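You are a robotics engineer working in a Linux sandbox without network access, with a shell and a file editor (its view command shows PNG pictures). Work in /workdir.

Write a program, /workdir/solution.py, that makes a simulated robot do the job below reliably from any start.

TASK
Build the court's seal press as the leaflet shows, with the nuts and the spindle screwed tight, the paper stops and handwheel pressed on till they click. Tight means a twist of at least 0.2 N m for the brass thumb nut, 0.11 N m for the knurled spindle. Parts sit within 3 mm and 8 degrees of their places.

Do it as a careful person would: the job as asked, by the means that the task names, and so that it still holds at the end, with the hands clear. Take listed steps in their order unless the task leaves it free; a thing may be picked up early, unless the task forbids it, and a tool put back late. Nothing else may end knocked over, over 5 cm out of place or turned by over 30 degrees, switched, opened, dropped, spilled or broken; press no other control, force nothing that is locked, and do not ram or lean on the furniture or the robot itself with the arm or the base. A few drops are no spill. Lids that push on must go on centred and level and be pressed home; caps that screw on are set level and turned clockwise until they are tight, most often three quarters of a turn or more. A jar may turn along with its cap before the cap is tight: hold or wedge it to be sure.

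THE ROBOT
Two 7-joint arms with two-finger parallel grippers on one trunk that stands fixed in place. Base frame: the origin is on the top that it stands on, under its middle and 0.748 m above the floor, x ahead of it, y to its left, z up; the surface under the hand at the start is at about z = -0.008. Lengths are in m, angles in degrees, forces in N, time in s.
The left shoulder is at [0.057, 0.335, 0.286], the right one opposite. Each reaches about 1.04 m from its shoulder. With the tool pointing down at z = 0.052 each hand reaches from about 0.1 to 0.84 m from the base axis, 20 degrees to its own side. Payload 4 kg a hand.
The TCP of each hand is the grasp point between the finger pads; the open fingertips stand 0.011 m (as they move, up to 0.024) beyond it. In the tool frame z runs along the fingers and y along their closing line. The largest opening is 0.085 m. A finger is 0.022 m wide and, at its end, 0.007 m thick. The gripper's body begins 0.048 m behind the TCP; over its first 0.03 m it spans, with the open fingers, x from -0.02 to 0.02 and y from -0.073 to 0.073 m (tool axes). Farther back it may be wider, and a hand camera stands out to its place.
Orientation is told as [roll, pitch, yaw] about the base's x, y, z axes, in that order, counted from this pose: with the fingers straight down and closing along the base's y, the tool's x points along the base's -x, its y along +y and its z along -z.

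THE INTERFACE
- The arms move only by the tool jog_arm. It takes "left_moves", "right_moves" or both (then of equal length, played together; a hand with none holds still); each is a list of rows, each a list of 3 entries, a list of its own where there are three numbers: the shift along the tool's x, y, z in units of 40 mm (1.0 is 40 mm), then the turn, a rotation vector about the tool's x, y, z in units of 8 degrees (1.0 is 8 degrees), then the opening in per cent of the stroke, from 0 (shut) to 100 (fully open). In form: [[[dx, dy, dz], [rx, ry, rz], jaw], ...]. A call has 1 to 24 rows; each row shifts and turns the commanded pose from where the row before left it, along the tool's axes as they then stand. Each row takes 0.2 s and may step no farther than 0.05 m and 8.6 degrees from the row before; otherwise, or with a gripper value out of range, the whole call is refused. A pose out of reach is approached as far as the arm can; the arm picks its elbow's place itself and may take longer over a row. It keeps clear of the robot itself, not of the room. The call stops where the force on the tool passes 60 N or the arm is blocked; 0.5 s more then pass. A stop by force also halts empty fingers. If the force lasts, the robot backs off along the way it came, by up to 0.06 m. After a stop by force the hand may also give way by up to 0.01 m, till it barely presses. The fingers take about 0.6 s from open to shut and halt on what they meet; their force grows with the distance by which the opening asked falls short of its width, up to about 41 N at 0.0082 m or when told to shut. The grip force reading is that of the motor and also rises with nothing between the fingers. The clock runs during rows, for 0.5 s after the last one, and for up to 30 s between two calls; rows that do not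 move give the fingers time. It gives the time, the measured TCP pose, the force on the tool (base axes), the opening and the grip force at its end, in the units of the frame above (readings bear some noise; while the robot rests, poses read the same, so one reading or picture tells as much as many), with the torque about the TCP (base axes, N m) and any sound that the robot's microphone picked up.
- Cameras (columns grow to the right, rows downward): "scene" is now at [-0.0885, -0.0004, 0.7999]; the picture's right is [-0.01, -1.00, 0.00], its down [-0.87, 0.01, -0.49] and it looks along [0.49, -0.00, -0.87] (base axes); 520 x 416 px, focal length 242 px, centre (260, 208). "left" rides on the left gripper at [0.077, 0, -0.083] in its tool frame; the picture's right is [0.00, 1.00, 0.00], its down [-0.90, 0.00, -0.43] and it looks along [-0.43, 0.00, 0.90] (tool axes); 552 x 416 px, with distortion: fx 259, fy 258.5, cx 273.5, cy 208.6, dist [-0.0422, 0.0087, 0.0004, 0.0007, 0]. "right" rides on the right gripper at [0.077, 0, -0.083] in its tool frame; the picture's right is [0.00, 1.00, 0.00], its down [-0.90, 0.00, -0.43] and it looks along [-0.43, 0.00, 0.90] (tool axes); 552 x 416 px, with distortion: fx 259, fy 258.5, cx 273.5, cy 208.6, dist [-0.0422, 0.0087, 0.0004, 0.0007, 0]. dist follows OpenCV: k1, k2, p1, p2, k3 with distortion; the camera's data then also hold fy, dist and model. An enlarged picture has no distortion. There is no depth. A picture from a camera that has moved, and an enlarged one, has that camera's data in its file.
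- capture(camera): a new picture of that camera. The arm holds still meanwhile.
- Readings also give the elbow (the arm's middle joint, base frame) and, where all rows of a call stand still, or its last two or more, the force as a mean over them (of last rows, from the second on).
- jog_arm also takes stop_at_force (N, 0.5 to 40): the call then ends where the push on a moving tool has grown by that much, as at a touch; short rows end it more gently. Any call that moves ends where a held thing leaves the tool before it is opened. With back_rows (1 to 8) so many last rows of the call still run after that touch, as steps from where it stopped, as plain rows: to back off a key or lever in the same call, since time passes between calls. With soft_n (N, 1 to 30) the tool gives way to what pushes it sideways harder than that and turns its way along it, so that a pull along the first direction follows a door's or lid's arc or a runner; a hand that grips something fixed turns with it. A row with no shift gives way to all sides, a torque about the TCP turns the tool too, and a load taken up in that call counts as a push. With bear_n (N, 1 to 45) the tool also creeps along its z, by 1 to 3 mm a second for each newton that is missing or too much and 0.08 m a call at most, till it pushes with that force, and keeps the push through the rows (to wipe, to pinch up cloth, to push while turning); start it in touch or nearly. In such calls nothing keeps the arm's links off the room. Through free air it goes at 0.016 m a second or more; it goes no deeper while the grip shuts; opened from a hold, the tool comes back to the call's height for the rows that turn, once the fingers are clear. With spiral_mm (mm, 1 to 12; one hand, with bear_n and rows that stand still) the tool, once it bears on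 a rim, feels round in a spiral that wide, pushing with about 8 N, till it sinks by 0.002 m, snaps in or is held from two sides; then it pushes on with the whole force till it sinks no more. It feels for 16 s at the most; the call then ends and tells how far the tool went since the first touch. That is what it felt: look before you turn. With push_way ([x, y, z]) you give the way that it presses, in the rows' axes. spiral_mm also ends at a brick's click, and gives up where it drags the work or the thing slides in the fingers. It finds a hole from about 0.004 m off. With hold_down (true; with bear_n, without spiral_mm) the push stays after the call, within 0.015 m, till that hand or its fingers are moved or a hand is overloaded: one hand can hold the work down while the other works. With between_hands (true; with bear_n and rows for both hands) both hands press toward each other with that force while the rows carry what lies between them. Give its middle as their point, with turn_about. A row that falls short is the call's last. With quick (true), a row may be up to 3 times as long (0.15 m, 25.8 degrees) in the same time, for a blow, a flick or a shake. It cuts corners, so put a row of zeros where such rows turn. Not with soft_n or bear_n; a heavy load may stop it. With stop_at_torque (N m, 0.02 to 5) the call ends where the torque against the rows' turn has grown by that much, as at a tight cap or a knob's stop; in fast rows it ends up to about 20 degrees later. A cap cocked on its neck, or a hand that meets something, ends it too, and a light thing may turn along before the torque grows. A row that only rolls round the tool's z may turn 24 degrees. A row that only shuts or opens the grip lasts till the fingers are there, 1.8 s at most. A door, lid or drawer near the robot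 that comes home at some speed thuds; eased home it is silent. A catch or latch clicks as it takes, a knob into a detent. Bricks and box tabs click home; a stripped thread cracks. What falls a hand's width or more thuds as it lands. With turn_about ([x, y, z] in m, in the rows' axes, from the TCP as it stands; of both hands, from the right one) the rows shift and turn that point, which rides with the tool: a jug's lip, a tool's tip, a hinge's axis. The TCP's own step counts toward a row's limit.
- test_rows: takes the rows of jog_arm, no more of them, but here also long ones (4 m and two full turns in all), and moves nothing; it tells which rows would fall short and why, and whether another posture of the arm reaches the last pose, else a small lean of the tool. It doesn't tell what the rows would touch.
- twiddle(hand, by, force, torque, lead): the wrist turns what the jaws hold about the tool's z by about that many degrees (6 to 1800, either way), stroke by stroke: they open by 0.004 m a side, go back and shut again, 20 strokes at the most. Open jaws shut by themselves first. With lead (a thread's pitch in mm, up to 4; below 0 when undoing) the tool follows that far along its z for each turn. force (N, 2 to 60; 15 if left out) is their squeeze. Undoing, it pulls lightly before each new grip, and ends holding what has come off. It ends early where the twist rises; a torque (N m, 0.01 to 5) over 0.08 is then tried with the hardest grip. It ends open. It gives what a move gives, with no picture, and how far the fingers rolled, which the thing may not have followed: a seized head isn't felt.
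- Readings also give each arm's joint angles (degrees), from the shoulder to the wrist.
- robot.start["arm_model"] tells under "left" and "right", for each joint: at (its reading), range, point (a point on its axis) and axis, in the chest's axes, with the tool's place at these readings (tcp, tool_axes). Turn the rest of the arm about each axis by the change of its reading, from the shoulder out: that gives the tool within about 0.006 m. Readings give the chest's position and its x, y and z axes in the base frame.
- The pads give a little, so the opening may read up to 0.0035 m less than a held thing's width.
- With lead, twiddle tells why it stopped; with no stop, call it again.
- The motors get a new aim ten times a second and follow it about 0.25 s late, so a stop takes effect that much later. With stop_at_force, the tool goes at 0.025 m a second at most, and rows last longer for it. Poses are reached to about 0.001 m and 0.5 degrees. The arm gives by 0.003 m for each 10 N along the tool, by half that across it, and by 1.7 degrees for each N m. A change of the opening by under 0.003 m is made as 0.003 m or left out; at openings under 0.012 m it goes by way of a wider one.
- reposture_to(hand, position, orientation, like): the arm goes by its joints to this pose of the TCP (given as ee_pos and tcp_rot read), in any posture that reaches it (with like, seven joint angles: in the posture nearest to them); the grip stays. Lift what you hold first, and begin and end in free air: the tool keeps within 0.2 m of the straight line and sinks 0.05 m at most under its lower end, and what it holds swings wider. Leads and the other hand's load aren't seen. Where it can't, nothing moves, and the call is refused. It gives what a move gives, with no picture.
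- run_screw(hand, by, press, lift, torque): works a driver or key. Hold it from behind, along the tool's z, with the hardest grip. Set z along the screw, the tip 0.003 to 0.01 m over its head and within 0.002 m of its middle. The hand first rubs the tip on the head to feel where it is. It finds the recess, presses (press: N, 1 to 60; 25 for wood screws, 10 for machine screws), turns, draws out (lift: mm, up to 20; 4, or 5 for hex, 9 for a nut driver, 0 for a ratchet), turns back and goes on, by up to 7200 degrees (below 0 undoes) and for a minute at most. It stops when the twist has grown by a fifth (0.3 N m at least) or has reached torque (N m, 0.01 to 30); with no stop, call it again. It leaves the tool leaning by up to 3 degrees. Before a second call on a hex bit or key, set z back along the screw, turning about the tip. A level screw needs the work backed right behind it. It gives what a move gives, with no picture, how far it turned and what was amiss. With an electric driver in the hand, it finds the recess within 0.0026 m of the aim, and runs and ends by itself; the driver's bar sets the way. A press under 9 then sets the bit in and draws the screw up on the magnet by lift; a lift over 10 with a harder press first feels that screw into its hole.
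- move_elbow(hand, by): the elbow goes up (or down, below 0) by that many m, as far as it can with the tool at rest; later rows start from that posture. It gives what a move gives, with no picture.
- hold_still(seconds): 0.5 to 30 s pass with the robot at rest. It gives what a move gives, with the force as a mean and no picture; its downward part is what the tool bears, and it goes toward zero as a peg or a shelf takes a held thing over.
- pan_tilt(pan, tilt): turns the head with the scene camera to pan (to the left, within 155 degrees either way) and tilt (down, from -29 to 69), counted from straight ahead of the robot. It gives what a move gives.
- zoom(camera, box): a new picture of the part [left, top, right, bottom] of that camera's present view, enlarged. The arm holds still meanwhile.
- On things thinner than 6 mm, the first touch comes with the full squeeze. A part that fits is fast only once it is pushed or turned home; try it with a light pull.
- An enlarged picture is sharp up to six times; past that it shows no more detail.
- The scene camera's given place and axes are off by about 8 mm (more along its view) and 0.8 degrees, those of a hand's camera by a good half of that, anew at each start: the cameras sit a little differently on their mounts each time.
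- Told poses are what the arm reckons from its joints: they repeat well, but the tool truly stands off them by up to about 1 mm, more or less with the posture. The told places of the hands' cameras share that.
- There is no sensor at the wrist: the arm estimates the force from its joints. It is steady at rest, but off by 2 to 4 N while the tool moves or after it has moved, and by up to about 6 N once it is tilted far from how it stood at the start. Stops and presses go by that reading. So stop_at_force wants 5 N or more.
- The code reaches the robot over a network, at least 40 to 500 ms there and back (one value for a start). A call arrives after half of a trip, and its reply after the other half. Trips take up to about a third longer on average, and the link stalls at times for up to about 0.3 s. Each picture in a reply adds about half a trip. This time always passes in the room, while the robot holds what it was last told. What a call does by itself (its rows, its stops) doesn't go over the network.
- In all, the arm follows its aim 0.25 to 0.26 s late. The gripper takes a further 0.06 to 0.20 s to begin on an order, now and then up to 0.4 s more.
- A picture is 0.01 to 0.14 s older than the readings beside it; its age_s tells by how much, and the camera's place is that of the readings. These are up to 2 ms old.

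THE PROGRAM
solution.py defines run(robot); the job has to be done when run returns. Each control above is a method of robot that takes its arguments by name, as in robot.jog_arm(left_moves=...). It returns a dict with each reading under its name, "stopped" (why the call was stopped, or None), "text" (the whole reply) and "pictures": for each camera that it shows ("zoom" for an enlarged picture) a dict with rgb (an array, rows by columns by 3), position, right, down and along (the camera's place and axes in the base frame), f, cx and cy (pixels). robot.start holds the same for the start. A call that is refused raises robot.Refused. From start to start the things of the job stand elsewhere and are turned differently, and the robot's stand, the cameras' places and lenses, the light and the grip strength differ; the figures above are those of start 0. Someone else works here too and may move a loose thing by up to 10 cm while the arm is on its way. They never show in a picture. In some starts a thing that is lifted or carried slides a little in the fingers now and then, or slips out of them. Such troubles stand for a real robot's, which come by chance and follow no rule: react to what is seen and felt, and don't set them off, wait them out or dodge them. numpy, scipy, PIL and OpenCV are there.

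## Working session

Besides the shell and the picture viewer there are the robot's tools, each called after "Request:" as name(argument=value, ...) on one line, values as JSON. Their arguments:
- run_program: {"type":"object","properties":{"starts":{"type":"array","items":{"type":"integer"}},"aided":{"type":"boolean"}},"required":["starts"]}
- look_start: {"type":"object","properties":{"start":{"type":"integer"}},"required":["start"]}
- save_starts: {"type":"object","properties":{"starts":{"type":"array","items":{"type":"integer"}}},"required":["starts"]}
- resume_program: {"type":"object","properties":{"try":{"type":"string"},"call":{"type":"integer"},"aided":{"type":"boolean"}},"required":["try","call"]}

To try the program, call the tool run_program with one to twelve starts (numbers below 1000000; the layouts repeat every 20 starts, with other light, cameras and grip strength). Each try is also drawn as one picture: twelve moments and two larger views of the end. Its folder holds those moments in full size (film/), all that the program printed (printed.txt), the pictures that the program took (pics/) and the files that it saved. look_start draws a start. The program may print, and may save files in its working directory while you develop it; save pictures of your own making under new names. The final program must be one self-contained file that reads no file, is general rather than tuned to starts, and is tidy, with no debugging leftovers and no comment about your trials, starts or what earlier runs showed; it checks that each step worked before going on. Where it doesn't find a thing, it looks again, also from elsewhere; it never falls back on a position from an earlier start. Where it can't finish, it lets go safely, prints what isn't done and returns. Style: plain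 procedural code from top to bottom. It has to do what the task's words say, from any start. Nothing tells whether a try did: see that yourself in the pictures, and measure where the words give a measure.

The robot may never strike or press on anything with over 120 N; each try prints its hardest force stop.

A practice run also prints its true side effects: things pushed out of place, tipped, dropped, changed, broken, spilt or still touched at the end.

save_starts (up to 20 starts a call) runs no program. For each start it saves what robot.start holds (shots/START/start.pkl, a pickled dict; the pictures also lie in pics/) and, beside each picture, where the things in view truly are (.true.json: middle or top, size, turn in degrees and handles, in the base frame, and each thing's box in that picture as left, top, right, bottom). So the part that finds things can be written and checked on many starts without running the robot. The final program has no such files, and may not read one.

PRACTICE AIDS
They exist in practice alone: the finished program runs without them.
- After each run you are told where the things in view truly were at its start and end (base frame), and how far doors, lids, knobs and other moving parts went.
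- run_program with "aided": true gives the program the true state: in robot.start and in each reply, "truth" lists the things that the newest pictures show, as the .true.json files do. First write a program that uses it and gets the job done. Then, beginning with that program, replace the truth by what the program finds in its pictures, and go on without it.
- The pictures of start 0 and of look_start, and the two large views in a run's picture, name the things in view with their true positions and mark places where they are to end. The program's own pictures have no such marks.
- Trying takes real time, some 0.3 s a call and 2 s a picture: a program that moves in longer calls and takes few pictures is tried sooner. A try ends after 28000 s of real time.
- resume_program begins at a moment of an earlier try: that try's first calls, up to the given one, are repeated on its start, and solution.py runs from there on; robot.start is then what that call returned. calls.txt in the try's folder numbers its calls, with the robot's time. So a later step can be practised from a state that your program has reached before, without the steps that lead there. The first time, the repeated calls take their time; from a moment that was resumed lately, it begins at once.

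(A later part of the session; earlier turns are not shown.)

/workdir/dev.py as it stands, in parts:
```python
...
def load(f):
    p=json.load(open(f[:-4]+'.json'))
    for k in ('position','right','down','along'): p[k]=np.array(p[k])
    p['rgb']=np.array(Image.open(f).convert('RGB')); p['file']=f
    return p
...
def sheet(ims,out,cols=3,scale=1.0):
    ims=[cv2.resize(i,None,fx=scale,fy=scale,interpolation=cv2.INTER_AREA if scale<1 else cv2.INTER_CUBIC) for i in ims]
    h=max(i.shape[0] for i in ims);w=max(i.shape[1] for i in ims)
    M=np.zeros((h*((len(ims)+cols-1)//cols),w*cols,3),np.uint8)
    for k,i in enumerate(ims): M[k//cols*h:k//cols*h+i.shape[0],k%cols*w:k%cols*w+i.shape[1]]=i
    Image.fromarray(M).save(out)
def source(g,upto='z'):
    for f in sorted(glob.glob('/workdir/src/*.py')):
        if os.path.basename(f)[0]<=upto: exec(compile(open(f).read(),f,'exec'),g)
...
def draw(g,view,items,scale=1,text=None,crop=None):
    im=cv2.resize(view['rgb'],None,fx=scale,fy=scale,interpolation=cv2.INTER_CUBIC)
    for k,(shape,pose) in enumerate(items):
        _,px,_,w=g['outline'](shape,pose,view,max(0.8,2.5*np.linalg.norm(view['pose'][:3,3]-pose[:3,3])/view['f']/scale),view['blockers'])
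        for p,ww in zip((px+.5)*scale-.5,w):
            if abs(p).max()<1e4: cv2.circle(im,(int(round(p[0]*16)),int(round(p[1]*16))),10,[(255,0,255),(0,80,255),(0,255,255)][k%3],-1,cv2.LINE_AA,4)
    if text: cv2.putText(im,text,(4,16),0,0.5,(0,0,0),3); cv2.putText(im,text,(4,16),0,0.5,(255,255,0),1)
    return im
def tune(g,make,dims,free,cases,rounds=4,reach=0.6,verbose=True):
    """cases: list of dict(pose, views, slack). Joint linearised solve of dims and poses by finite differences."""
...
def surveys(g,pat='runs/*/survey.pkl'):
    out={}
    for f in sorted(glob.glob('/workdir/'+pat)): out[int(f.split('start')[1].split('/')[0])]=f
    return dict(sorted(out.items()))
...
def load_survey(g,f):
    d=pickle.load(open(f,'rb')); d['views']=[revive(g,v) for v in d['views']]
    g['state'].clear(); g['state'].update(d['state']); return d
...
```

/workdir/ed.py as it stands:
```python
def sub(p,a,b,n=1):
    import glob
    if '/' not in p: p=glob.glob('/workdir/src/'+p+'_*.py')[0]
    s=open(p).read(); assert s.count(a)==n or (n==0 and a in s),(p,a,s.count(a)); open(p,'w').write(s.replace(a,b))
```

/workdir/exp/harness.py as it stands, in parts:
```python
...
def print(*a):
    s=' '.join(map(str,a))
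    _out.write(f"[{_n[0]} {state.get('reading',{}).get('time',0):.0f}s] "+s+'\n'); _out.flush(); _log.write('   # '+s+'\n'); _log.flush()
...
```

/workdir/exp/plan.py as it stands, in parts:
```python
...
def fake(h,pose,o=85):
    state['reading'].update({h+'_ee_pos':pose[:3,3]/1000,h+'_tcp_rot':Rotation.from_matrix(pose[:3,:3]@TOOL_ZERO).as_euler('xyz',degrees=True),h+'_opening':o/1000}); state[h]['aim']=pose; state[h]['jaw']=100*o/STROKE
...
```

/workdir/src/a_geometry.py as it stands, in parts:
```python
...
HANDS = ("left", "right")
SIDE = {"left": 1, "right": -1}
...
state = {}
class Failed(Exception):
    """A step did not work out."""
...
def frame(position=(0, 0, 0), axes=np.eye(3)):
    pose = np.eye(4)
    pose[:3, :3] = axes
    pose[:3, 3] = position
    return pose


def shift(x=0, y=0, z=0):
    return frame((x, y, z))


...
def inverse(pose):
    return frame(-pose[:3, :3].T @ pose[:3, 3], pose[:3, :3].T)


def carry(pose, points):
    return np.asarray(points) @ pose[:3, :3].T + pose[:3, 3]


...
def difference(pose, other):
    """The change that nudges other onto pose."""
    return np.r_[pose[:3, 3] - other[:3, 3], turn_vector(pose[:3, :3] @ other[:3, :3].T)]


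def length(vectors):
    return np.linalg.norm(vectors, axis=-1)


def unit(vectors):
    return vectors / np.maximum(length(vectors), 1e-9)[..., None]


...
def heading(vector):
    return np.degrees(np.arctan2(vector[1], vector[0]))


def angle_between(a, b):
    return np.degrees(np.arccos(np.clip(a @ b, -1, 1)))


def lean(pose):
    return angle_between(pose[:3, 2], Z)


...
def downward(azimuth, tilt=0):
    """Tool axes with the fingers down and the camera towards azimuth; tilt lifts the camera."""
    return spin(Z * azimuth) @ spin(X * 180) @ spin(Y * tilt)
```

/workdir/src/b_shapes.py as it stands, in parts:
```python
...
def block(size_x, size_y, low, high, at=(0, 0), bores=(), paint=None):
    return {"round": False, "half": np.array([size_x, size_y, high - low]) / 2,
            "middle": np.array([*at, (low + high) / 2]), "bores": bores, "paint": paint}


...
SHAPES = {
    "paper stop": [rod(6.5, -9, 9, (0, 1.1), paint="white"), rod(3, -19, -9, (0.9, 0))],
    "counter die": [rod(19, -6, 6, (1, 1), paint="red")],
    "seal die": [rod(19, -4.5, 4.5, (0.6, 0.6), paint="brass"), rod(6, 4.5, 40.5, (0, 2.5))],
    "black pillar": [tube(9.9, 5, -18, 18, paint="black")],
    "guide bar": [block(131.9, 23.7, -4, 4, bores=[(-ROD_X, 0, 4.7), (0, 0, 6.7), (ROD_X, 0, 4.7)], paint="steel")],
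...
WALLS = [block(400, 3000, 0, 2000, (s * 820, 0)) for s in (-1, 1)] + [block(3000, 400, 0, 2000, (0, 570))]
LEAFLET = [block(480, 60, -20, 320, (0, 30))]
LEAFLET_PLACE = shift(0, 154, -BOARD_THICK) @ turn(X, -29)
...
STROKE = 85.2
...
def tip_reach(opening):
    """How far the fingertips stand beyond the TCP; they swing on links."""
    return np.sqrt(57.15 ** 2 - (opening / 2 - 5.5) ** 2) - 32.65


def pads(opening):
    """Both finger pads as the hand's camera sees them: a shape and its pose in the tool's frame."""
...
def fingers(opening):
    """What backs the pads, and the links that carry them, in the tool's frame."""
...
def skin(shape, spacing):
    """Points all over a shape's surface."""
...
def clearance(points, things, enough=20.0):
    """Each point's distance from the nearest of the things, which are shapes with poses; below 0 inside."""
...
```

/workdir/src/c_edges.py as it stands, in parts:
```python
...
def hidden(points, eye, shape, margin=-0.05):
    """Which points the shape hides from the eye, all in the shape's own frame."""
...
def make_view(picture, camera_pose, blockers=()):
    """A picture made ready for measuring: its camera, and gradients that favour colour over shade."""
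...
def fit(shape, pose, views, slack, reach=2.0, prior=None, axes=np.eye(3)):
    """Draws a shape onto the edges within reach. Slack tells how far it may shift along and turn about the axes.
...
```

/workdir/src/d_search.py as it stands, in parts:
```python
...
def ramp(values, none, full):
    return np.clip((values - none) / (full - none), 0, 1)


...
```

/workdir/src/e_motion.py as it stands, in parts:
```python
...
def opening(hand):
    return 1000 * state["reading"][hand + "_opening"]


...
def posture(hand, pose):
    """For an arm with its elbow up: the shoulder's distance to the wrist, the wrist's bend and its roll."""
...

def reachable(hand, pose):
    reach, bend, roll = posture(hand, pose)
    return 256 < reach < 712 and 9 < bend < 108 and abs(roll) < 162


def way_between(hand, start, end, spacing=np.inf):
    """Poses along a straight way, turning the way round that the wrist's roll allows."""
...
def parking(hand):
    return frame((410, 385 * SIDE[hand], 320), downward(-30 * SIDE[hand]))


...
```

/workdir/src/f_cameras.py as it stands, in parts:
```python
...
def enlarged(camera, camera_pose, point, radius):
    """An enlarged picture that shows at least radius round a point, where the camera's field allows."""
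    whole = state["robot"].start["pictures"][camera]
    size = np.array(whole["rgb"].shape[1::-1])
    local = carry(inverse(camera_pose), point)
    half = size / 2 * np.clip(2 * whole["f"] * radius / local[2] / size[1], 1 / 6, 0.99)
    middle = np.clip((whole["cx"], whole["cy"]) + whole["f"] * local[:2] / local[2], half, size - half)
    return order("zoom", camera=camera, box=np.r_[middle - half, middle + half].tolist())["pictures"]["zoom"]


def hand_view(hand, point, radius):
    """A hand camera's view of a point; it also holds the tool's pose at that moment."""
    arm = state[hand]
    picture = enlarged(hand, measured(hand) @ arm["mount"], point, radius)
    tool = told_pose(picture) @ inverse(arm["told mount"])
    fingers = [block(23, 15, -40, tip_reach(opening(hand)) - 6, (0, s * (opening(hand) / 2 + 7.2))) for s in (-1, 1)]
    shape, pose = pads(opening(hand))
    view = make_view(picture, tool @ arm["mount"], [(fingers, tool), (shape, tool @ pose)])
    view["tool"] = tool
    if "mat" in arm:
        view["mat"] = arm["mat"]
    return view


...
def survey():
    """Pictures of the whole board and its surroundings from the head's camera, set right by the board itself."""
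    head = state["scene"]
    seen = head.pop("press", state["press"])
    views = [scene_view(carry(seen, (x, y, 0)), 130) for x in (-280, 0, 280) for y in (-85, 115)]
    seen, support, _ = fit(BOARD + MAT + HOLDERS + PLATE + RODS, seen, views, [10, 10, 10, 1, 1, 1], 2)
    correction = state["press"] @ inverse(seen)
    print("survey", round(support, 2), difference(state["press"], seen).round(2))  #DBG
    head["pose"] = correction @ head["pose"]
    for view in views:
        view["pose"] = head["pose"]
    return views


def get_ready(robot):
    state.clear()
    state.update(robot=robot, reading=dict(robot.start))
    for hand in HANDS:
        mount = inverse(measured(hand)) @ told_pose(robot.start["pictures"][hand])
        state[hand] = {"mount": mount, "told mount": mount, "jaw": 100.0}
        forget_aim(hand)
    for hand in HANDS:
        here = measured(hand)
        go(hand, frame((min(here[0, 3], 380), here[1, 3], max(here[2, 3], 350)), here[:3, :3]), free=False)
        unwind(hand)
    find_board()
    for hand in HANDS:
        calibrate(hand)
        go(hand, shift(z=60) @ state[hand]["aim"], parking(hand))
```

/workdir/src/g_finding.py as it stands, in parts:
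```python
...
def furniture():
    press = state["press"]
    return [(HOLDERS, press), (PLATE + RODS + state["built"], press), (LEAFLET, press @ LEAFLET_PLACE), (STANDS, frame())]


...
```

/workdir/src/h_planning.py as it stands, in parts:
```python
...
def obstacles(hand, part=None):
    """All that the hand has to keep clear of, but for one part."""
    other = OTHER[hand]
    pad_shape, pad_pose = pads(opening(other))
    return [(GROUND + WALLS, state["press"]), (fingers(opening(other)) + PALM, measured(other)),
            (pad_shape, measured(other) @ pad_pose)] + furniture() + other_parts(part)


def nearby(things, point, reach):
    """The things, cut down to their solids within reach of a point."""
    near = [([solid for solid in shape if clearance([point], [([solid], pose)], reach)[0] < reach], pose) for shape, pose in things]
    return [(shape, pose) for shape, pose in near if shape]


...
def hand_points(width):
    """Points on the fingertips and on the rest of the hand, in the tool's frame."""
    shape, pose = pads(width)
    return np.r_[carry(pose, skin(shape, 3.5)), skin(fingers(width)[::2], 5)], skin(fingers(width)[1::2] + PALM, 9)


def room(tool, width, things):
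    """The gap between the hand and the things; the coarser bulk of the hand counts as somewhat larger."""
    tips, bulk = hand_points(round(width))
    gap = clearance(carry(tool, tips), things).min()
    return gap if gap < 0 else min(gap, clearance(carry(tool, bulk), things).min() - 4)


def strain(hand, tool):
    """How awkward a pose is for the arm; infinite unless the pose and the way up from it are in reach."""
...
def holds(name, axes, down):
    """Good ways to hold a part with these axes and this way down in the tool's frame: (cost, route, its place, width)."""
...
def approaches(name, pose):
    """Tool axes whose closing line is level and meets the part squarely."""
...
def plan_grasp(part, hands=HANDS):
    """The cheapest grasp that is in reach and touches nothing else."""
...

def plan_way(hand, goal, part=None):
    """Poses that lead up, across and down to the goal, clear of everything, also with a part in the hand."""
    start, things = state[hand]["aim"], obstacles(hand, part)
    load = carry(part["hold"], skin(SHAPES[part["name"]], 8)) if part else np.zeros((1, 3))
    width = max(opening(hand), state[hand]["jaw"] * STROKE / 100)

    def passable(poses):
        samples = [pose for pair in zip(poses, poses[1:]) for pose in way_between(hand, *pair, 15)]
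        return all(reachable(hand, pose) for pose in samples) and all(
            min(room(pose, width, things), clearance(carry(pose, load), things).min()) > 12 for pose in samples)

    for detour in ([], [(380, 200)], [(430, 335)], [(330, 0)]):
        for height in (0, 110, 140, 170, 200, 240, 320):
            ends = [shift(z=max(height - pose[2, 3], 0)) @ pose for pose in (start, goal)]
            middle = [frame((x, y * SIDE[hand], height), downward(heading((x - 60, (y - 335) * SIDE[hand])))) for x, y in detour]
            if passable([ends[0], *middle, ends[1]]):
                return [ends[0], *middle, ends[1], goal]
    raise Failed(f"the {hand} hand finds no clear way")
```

View /workdir/v/a.png

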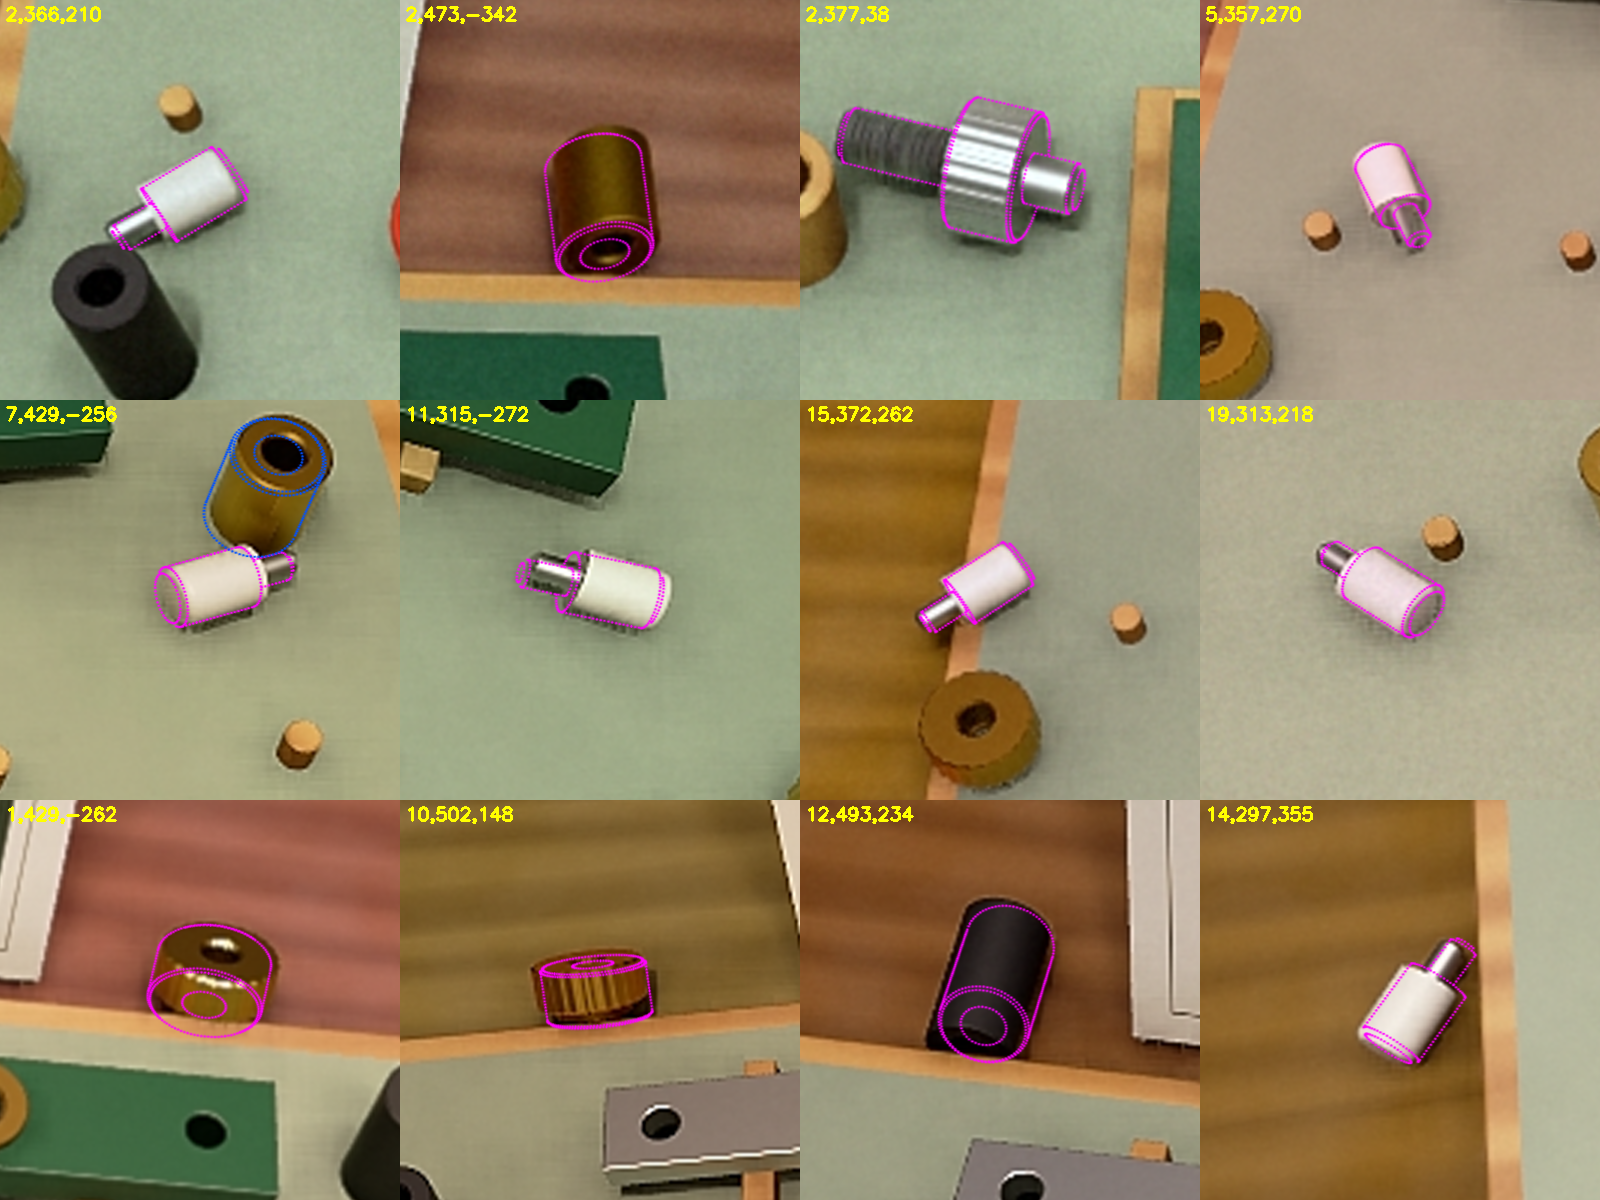

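```bash
cd /workdir && python - <<'E'
from ed import sub
sub('h','''name in ("seal die", "spindle") and not endwise''','''name in ("paper stop", "seal die", "spindle") and not endwise''')
sub('h','''room(tool, width + 3, [(SHAPES[name], pose)]) > 0.7''','''room(tool, width + 5, [(SHAPES[name], pose)]) > 1.2''')
E
cat > /tmp/d.py <<'E'
import sys; sys.path.insert(0,'/workdir'); sys.path.insert(0,'/workdir/exp')
from plan import *
def ld(s):
    state.clear(); state.update(pickle.load(open(f'/workdir/st/state{s}.pkl','rb'))); state['reading']={}
    for h in HANDS: fake(h,parking(h))
def near(x,y): return min(state['parts'],key=lambda p:length(p['pose'][:2,3]-(x,y)))
ld(2); p=near(473,-342); print(p['pose'],lean(p['pose']),carry(inverse(state['press']),p['pose'][:3,3]))
for axes in list(approaches(p['name'],p['pose']))[4:12]:
    H=holds(p['name'],axes.T@p['pose'][:3,:3],-axes[2])
    for c,r,pl,w in H[:1]:
        tool=frame(p['pose'][:3,3]-axes@pl,axes); tips,bulk=hand_points(round(w+6))
        print(r,pl,strain('right',tool),[(round(clearance(carry(tool,tips),[t]).min(),1),round(clearance(carry(tool,bulk),[t]).min(),1)) for t in obstacles('right',p)[:7]])
for s,x,y in ((3,185,-293),(5,309,306),(6,234,-324),(16,167,-368),(17,309,391)):
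    ld(s); p=near(x,y); g=plan_grasp(p); tool=shift(z=90)@g['tool']; tips,bulk=hand_points(85)
    print(s,g['hand'],np.round(posture(g['hand'],tool)),[(round(clearance(carry(tool,bulk),[t]).min(),1)) for t in obstacles(g['hand'],p)[:7]])
E
python /tmp/d.py
```

```text
[[  -0.        0.1016    0.9948  473.1244]
 [  -0.        0.9948   -0.1016 -342.2222]
 [  -1.       -0.       -0.        2.5542]
 [   0.        0.        0.        1.    ]] 90.0 [256.8295 168.2628  -0.1   ]
lay down [ 0.      0.     18.4548] 0.34068739411378746 [(np.float64(1.6), np.float64(2.8)), (np.float64(20.0), np.float64(20.0)), (np.float64(20.0), np.float64(20.0)), (np.float64(20.0), np.float64(20.0)), (np.float64(20.0), np.float64(20.0)), (np.float64(-10.5), np.float64(-27.2)), (np.float64(20.0), np.float64(20.0))]
lay down [ 0.      0.     17.8562] 0.267105704181206 [(np.float64(1.6), np.float64(20.0)), (np.float64(20.0), np.float64(20.0)), (np.float64(20.0), np.float64(20.0)), (np.float64(20.0), np.float64(20.0)), (np.float64(20.0), np.float64(20.0)), (np.float64(-10.5), np.float64(-29.5)), (np.float64(20.0), np.float64(20.0))]
lay down [ 0.      0.     17.1672] 0.19041428238163782 [(np.float64(1.6), np.float64(20.0)), (np.float64(20.0), np.float64(20.0)), (np.float64(20.0), np.float64(20.0)), (np.float64(20.0), np.float64(20.0)), (np.float64(20.0), np.float64(20.0)), (np.float64(-10.3), np.float64(-29.2)), (np.float64(20.0), np.float64(20.0))]
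lay down [ 0.      0.     16.3767] 0.11134705147099397 [(np.float64(1.6), np.float64(20.0)), (np.float64(20.0), np.float64(20.0)), (np.float64(20.0), np.float64(20.0)), (np.float64(20.0), np.float64(20.0)), (np.float64(20.0), np.float64(20.0)), (np.float64(-10.3), np.float64(-23.1)), (np.float64(20.0), np.float64(20.0))]
lay down [ 0.     0.    15.466] 0.03087174559021631 [(np.float64(1.6), np.float64(20.0)), (np.float64(20.0), np.float64(20.0)), (np.float64(20.0), np.float64(20.0)), (np.float64(20.0), np.float64(20.0)), (np.float64(20.0), np.float64(20.0)), (np.float64(-10.3), np.float64(-3.4)), (np.float64(20.0), np.float64(20.0))]
lay down [ 0.      0.     16.3767] 0.21620333703145822 [(np.float64(1.6), np.float64(20.0)), (np.float64(20.0), np.float64(20.0)), (np.float64(20.0), np.float64(20.0)), (np.float64(20.0), np.float64(20.0)), (np.float64(20.0), np.float64(20.0)), (np.float64(-10.3), np.float64(1.7)), (np.float64(20.0), np.float64(20.0))]
lay down [ 0.      0.     17.1672] inf [(np.float64(1.6), np.float64(20.0)), (np.float64(20.0), np.float64(20.0)), (np.float64(20.0), np.float64(20.0)), (np.float64(20.0), np.float64(20.0)), (np.float64(20.0), np.float64(20.0)), (np.float64(-10.3), np.float64(1.9)), (np.float64(20.0), np.float64(20.0))]
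lay down [ 0.      0.     17.8562] inf [(np.float64(1.6), np.float64(20.0)), (np.float64(20.0), np.float64(20.0)), (np.float64(20.0), np.float64(20.0)), (np.float64(20.0), np.float64(20.0)), (np.float64(20.0), np.float64(20.0)), (np.float64(-10.3), np.float64(10.8)), (np.float64(20.0), np.float64(20.0))]
3 left [657.  72. -26.] [np.float64(20.0), np.float64(20.0), np.float64(20.0), np.float64(20.0), np.float64(20.0), np.float64(20.0), np.float64(13.0)]
5 right [703.  82.   6.] [np.float64(20.0), np.float64(7.1), np.float64(20.0), np.float64(20.0), np.float64(20.0), np.float64(20.0), np.float64(20.0)]
6 right [299.  47.  -0.] [np.float64(20.0), np.float64(20.0), np.float64(20.0), np.float64(20.0), np.float64(20.0), np.float64(20.0), np.float64(20.0)]
16 right [262.  49.   7.] [np.float64(20.0), np.float64(20.0), np.float64(20.0), np.float64(20.0), np.float64(20.0), np.float64(20.0), np.float64(3.4)]
17 left [332.  46.  26.] [np.float64(20.0), np.float64(20.0), np.float64(20.0), np.float64(20.0), np.float64(20.0), np.float64(20.0), np.float64(20.0)]
```

```bash
cd /workdir && cat > /tmp/lf.py <<'E'
import sys; sys.path.insert(0,'/workdir')
from dev import *
source(globals()); G=globals()
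ims=[]; cases=[]
mk=lambda d:[block(d['w'],d['t'],0,300,(0,d['t']/2))]
dims=dict(w=424,t=3)
for s in (2,12,18,10,5,16,9,1):
    d=load_survey(G,surveys(G)[s]); views=d['views'][1::2]; P=state['press']
    best=max((fit(mk(dims),P@shift(x,y)@LEAFLET_PLACE,views,[10,10,0.3,2,0.1,2],4,axes=P[:3,:3]) for x in range(-30,31,10) for y in (0,)),key=lambda r:r[1])
    print(s,round(best[1],2),difference(inverse(P)@best[0],LEAFLET_PLACE).round(1))
    cases.append(dict(pose=best[0],views=views,slack=[5,5,.3,.1,2,2]))
    if s in(2,12):
        for v in views: ims.append(draw(G,v,[(mk(dims),best[0])]))
sheet(ims,'/workdir/v/a.png',3,0.9)
tune(G,mk,dims,['w'],cases,reach=2)
E
python /tmp/lf.py
```

```text
2 0.76 [ 1.3 -2.8  0.   0.1  0.  -0. ]
12 0.77 [-21.5  -3.7  -0.   -0.5   0.   -0. ]
18 0.75 [-13.8  -3.7  -0.    0.2  -0.   -0.1]
10 0.78 [ 0.1 -3.1 -0.1 -2.5  0.  -0. ]
5 0.74 [ 2.  -3.6  0.   0.   0.  -0.1]
16 0.77 [-0.  -3.9 -0.1 -2.6 -0.  -0.1]
9 0.73 [ 0.2 -3.1 -0.1 -2.4 -0.  -0. ]
1 0.75 [-0.3 -3.5 -0.1 -2.6 -0.  -0.1]
0.808 {'w': 421.87}
0.825 {'w': 421.35}
```

View /workdir/v/a.png

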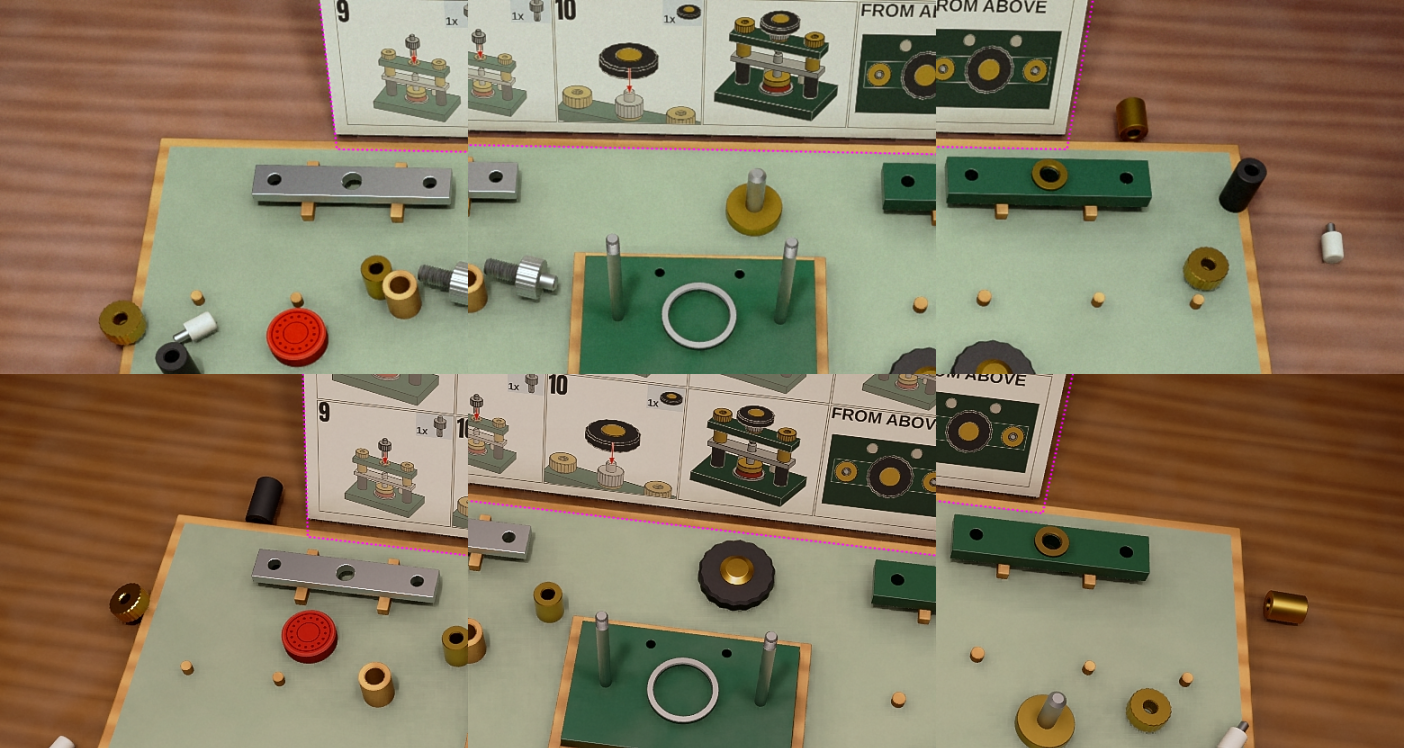

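```bash
cd /workdir && python - <<'E'
from ed import sub
sub('b','''LEAFLET = [block(480, 60, -20, 320, (0, 30))]''','''LEAFLET = [block(421, 3, 0, 310, (0, 1.5)), block(421, 60, -20, 310, (0, 30))]''')
sub('g','''(LEAFLET, press @ LEAFLET_PLACE)''','''(LEAFLET, state["leaflet"])''')
sub('f','''    whole = state["robot"].start["pictures"][camera]
''','''    whole = state["lenses"][camera]
''')
sub('f','''    state.update(robot=robot, reading=dict(robot.start))
''','''    state.update(robot=robot, reading=dict(robot.start), lenses=robot.start["pictures"], built=[],
                 parts=[{"name": name, "pose": None} for name, _, _ in STEPS])
''')
sub('f','''    fingers = [block(23, 15, -40, tip_reach(opening(hand)) - 6, (0, s * (opening(hand) / 2 + 7.2))) for s in (-1, 1)]
    shape, pose = pads(opening(hand))
    view = make_view(picture, tool @ arm["mount"], [(fingers, tool), (shape, tool @ pose)])
''','''    shape, pose = pads(opening(hand))
    view = make_view(picture, tool @ arm["mount"], [(fingers(opening(hand)), tool), (shape, tool @ pose), *blockers])
''')
sub('f','def hand_view(hand, point, radius):','def hand_view(hand, point, radius, blockers=()):')
sub('f','''        view["pose"] = head["pose"]
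    return views
''','''        view["pose"] = head["pose"]
    if "leaflet" not in state:
        state["leaflet"] = max((fit(LEAFLET[:1], state["press"] @ shift(x) @ LEAFLET_PLACE, views, [10, 0, 0, 0, 0, 0], 4,
                                    axes=state["press"][:3, :3]) for x in range(-40, 41, 10)), key=lambda result: result[1])[0]
    return views
''')
sub('e','''frame((410, 385 * SIDE[hand], 320), downward(-30 * SIDE[hand]))''','''frame((450, 385 * SIDE[hand], 330), downward(-30 * SIDE[hand]))''')
s=open('src/h_planning.py').read()
a=s.index('def plan_way(')
s=s[:a]+'''def plan_way(hand, goal, part=None):
    """Poses that lead up, across and down to the goal, clear of everything, also with a part in the hand."""
    start, things = state[hand]["aim"], obstacles(hand, part)
    load = carry(part["hold"], skin(SHAPES[part["name"]], 8)) if part else np.zeros((1, 3))
    width = max(opening(hand), state[hand]["jaw"] * STROKE / 100)

    def passable(poses, margin):
        samples = poses[:1] + [pose for pair in zip(poses, poses[1:]) for pose in way_between(hand, *pair, 15)]
        return all(reachable(hand, pose, 3) for pose in samples) and all(
            min(room(pose, width, things), clearance(carry(pose, load), things).min()) > margin for pose in samples)

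    detours = [[]] + [[(x, y * SIDE[hand], axes)] for x, y in ((380, 200), (420, 335), (330, 0))
                      for axes in (goal[:3, :3], start[:3, :3], downward(heading((x - 60, (y - 335) * SIDE[hand]))))]
    for margin in (12, 2):
        for detour in detours:
            for height in (0, 110, 140, 170, 200, 240, 320):
                ends = [shift(z=max(height - pose[2, 3], 0)) @ pose for pose in (start, goal)]
                middle = [frame((x, y, min(end[2, 3] for end in ends)), axes) for x, y, axes in detour]
                if passable([ends[0], *middle, ends[1]], margin):
                    return [ends[0], *middle, ends[1], goal]
    raise Failed(f"the {hand} hand finds no clear way")


def plan_viewpoint(hand, point, other_eyes=()):
    """A handy pose from which the hand's camera sees a point, from another side than the other eyes do."""
    things, options = nearby(obstacles(hand), point, 350), []
    screens = [(shape, pose) for shape, pose in things if clearance([point], [(shape, pose)])[0] > 0]
    for azimuth in range(0, 360, 20):
        for tilt in (0, -15, 15, 30, 45, -30, -45):
            axes = downward(azimuth, tilt)
            tool = frame(point - 110 * axes[:, 2], axes)
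            eye = carry(tool, state[hand]["mount"][:3, 3])
            cost = strain(hand, tool) + 0.01 * abs(tilt) + 0.002 * length(difference(tool, state[hand]["aim"])[3:])
            cost += sum(2 * ramp(angle_between(unit(eye - point), unit(other - point)), 28, 0) for other in other_eyes)
            cost += any(hidden(carry(inverse(pose), [point]), carry(inverse(pose), eye), shape, 3)[0] for shape, pose in screens)
            options.append((cost, tool))
    for cost, tool in sorted(options, key=lambda option: option[0]):
        if cost < np.inf and room(tool, STROKE, things) > 13:
            return tool
    raise Failed(f"the {hand} hand cannot get a look")


'''
open('src/h_planning.py','w').write(s)
sub('e','''def reachable(hand, pose):
    reach, bend, roll = posture(hand, pose)
    return 256 < reach < 712 and 9 < bend < 108 and abs(roll) < 162''','''def reachable(hand, pose, grace=0):
    reach, bend, roll = posture(hand, pose)
    return min(reach - 256, 712 - reach, bend - 9, 108 - bend, 162 - abs(roll)) > -grace''')
sub('/workdir/exp/plan.py',"state['reading']={}\n","state['reading']={}; state['leaflet']=state['press']@shift({12:-21.5,18:-14}.get(s,0))@LEAFLET_PLACE\n")
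E
timeout 570 python exp/plan.py | sed 's/pass on/P/g; s/lay down/LAY/g; s/ready/R/g' | grep -o "^..\|[a-z]*\[[ 0-9-]*\]:\(FAIL[a-z ]*\|.,LAY[^ ]*\|.,stand up[^ ]*\)" | tr '\n' ' '
```

```text
 0  1 thun[ 429 -262]:r,LAY,c4.24,t0  2 paps[366 210]:l,LAY,c4.23,t8 spis[377  38]:l,LAY,c4.30,t0  3  4 spis[267 241]:l,LAY,c4.39,t23  5  6  7 paps[ 429 -256]:r,LAY,c4.32,t0  8 paps[ 191 -310]:l,LAY,c4.68,t0  9 paps[304 316]:l,LAY,c4.40,t23 10 thun[502 148]:FAIL he thumb nut spis 11 paps[ 315 -272]:r,LAY,c4.28,t8 12 13 14 paps[297 355]:FAIL e paper stop paps [ 410 -321]:r,LAY,c4.43,t25 15 16 paps[ 167 -368]:r,LAY,c4.81,t38 17 18 19 
```

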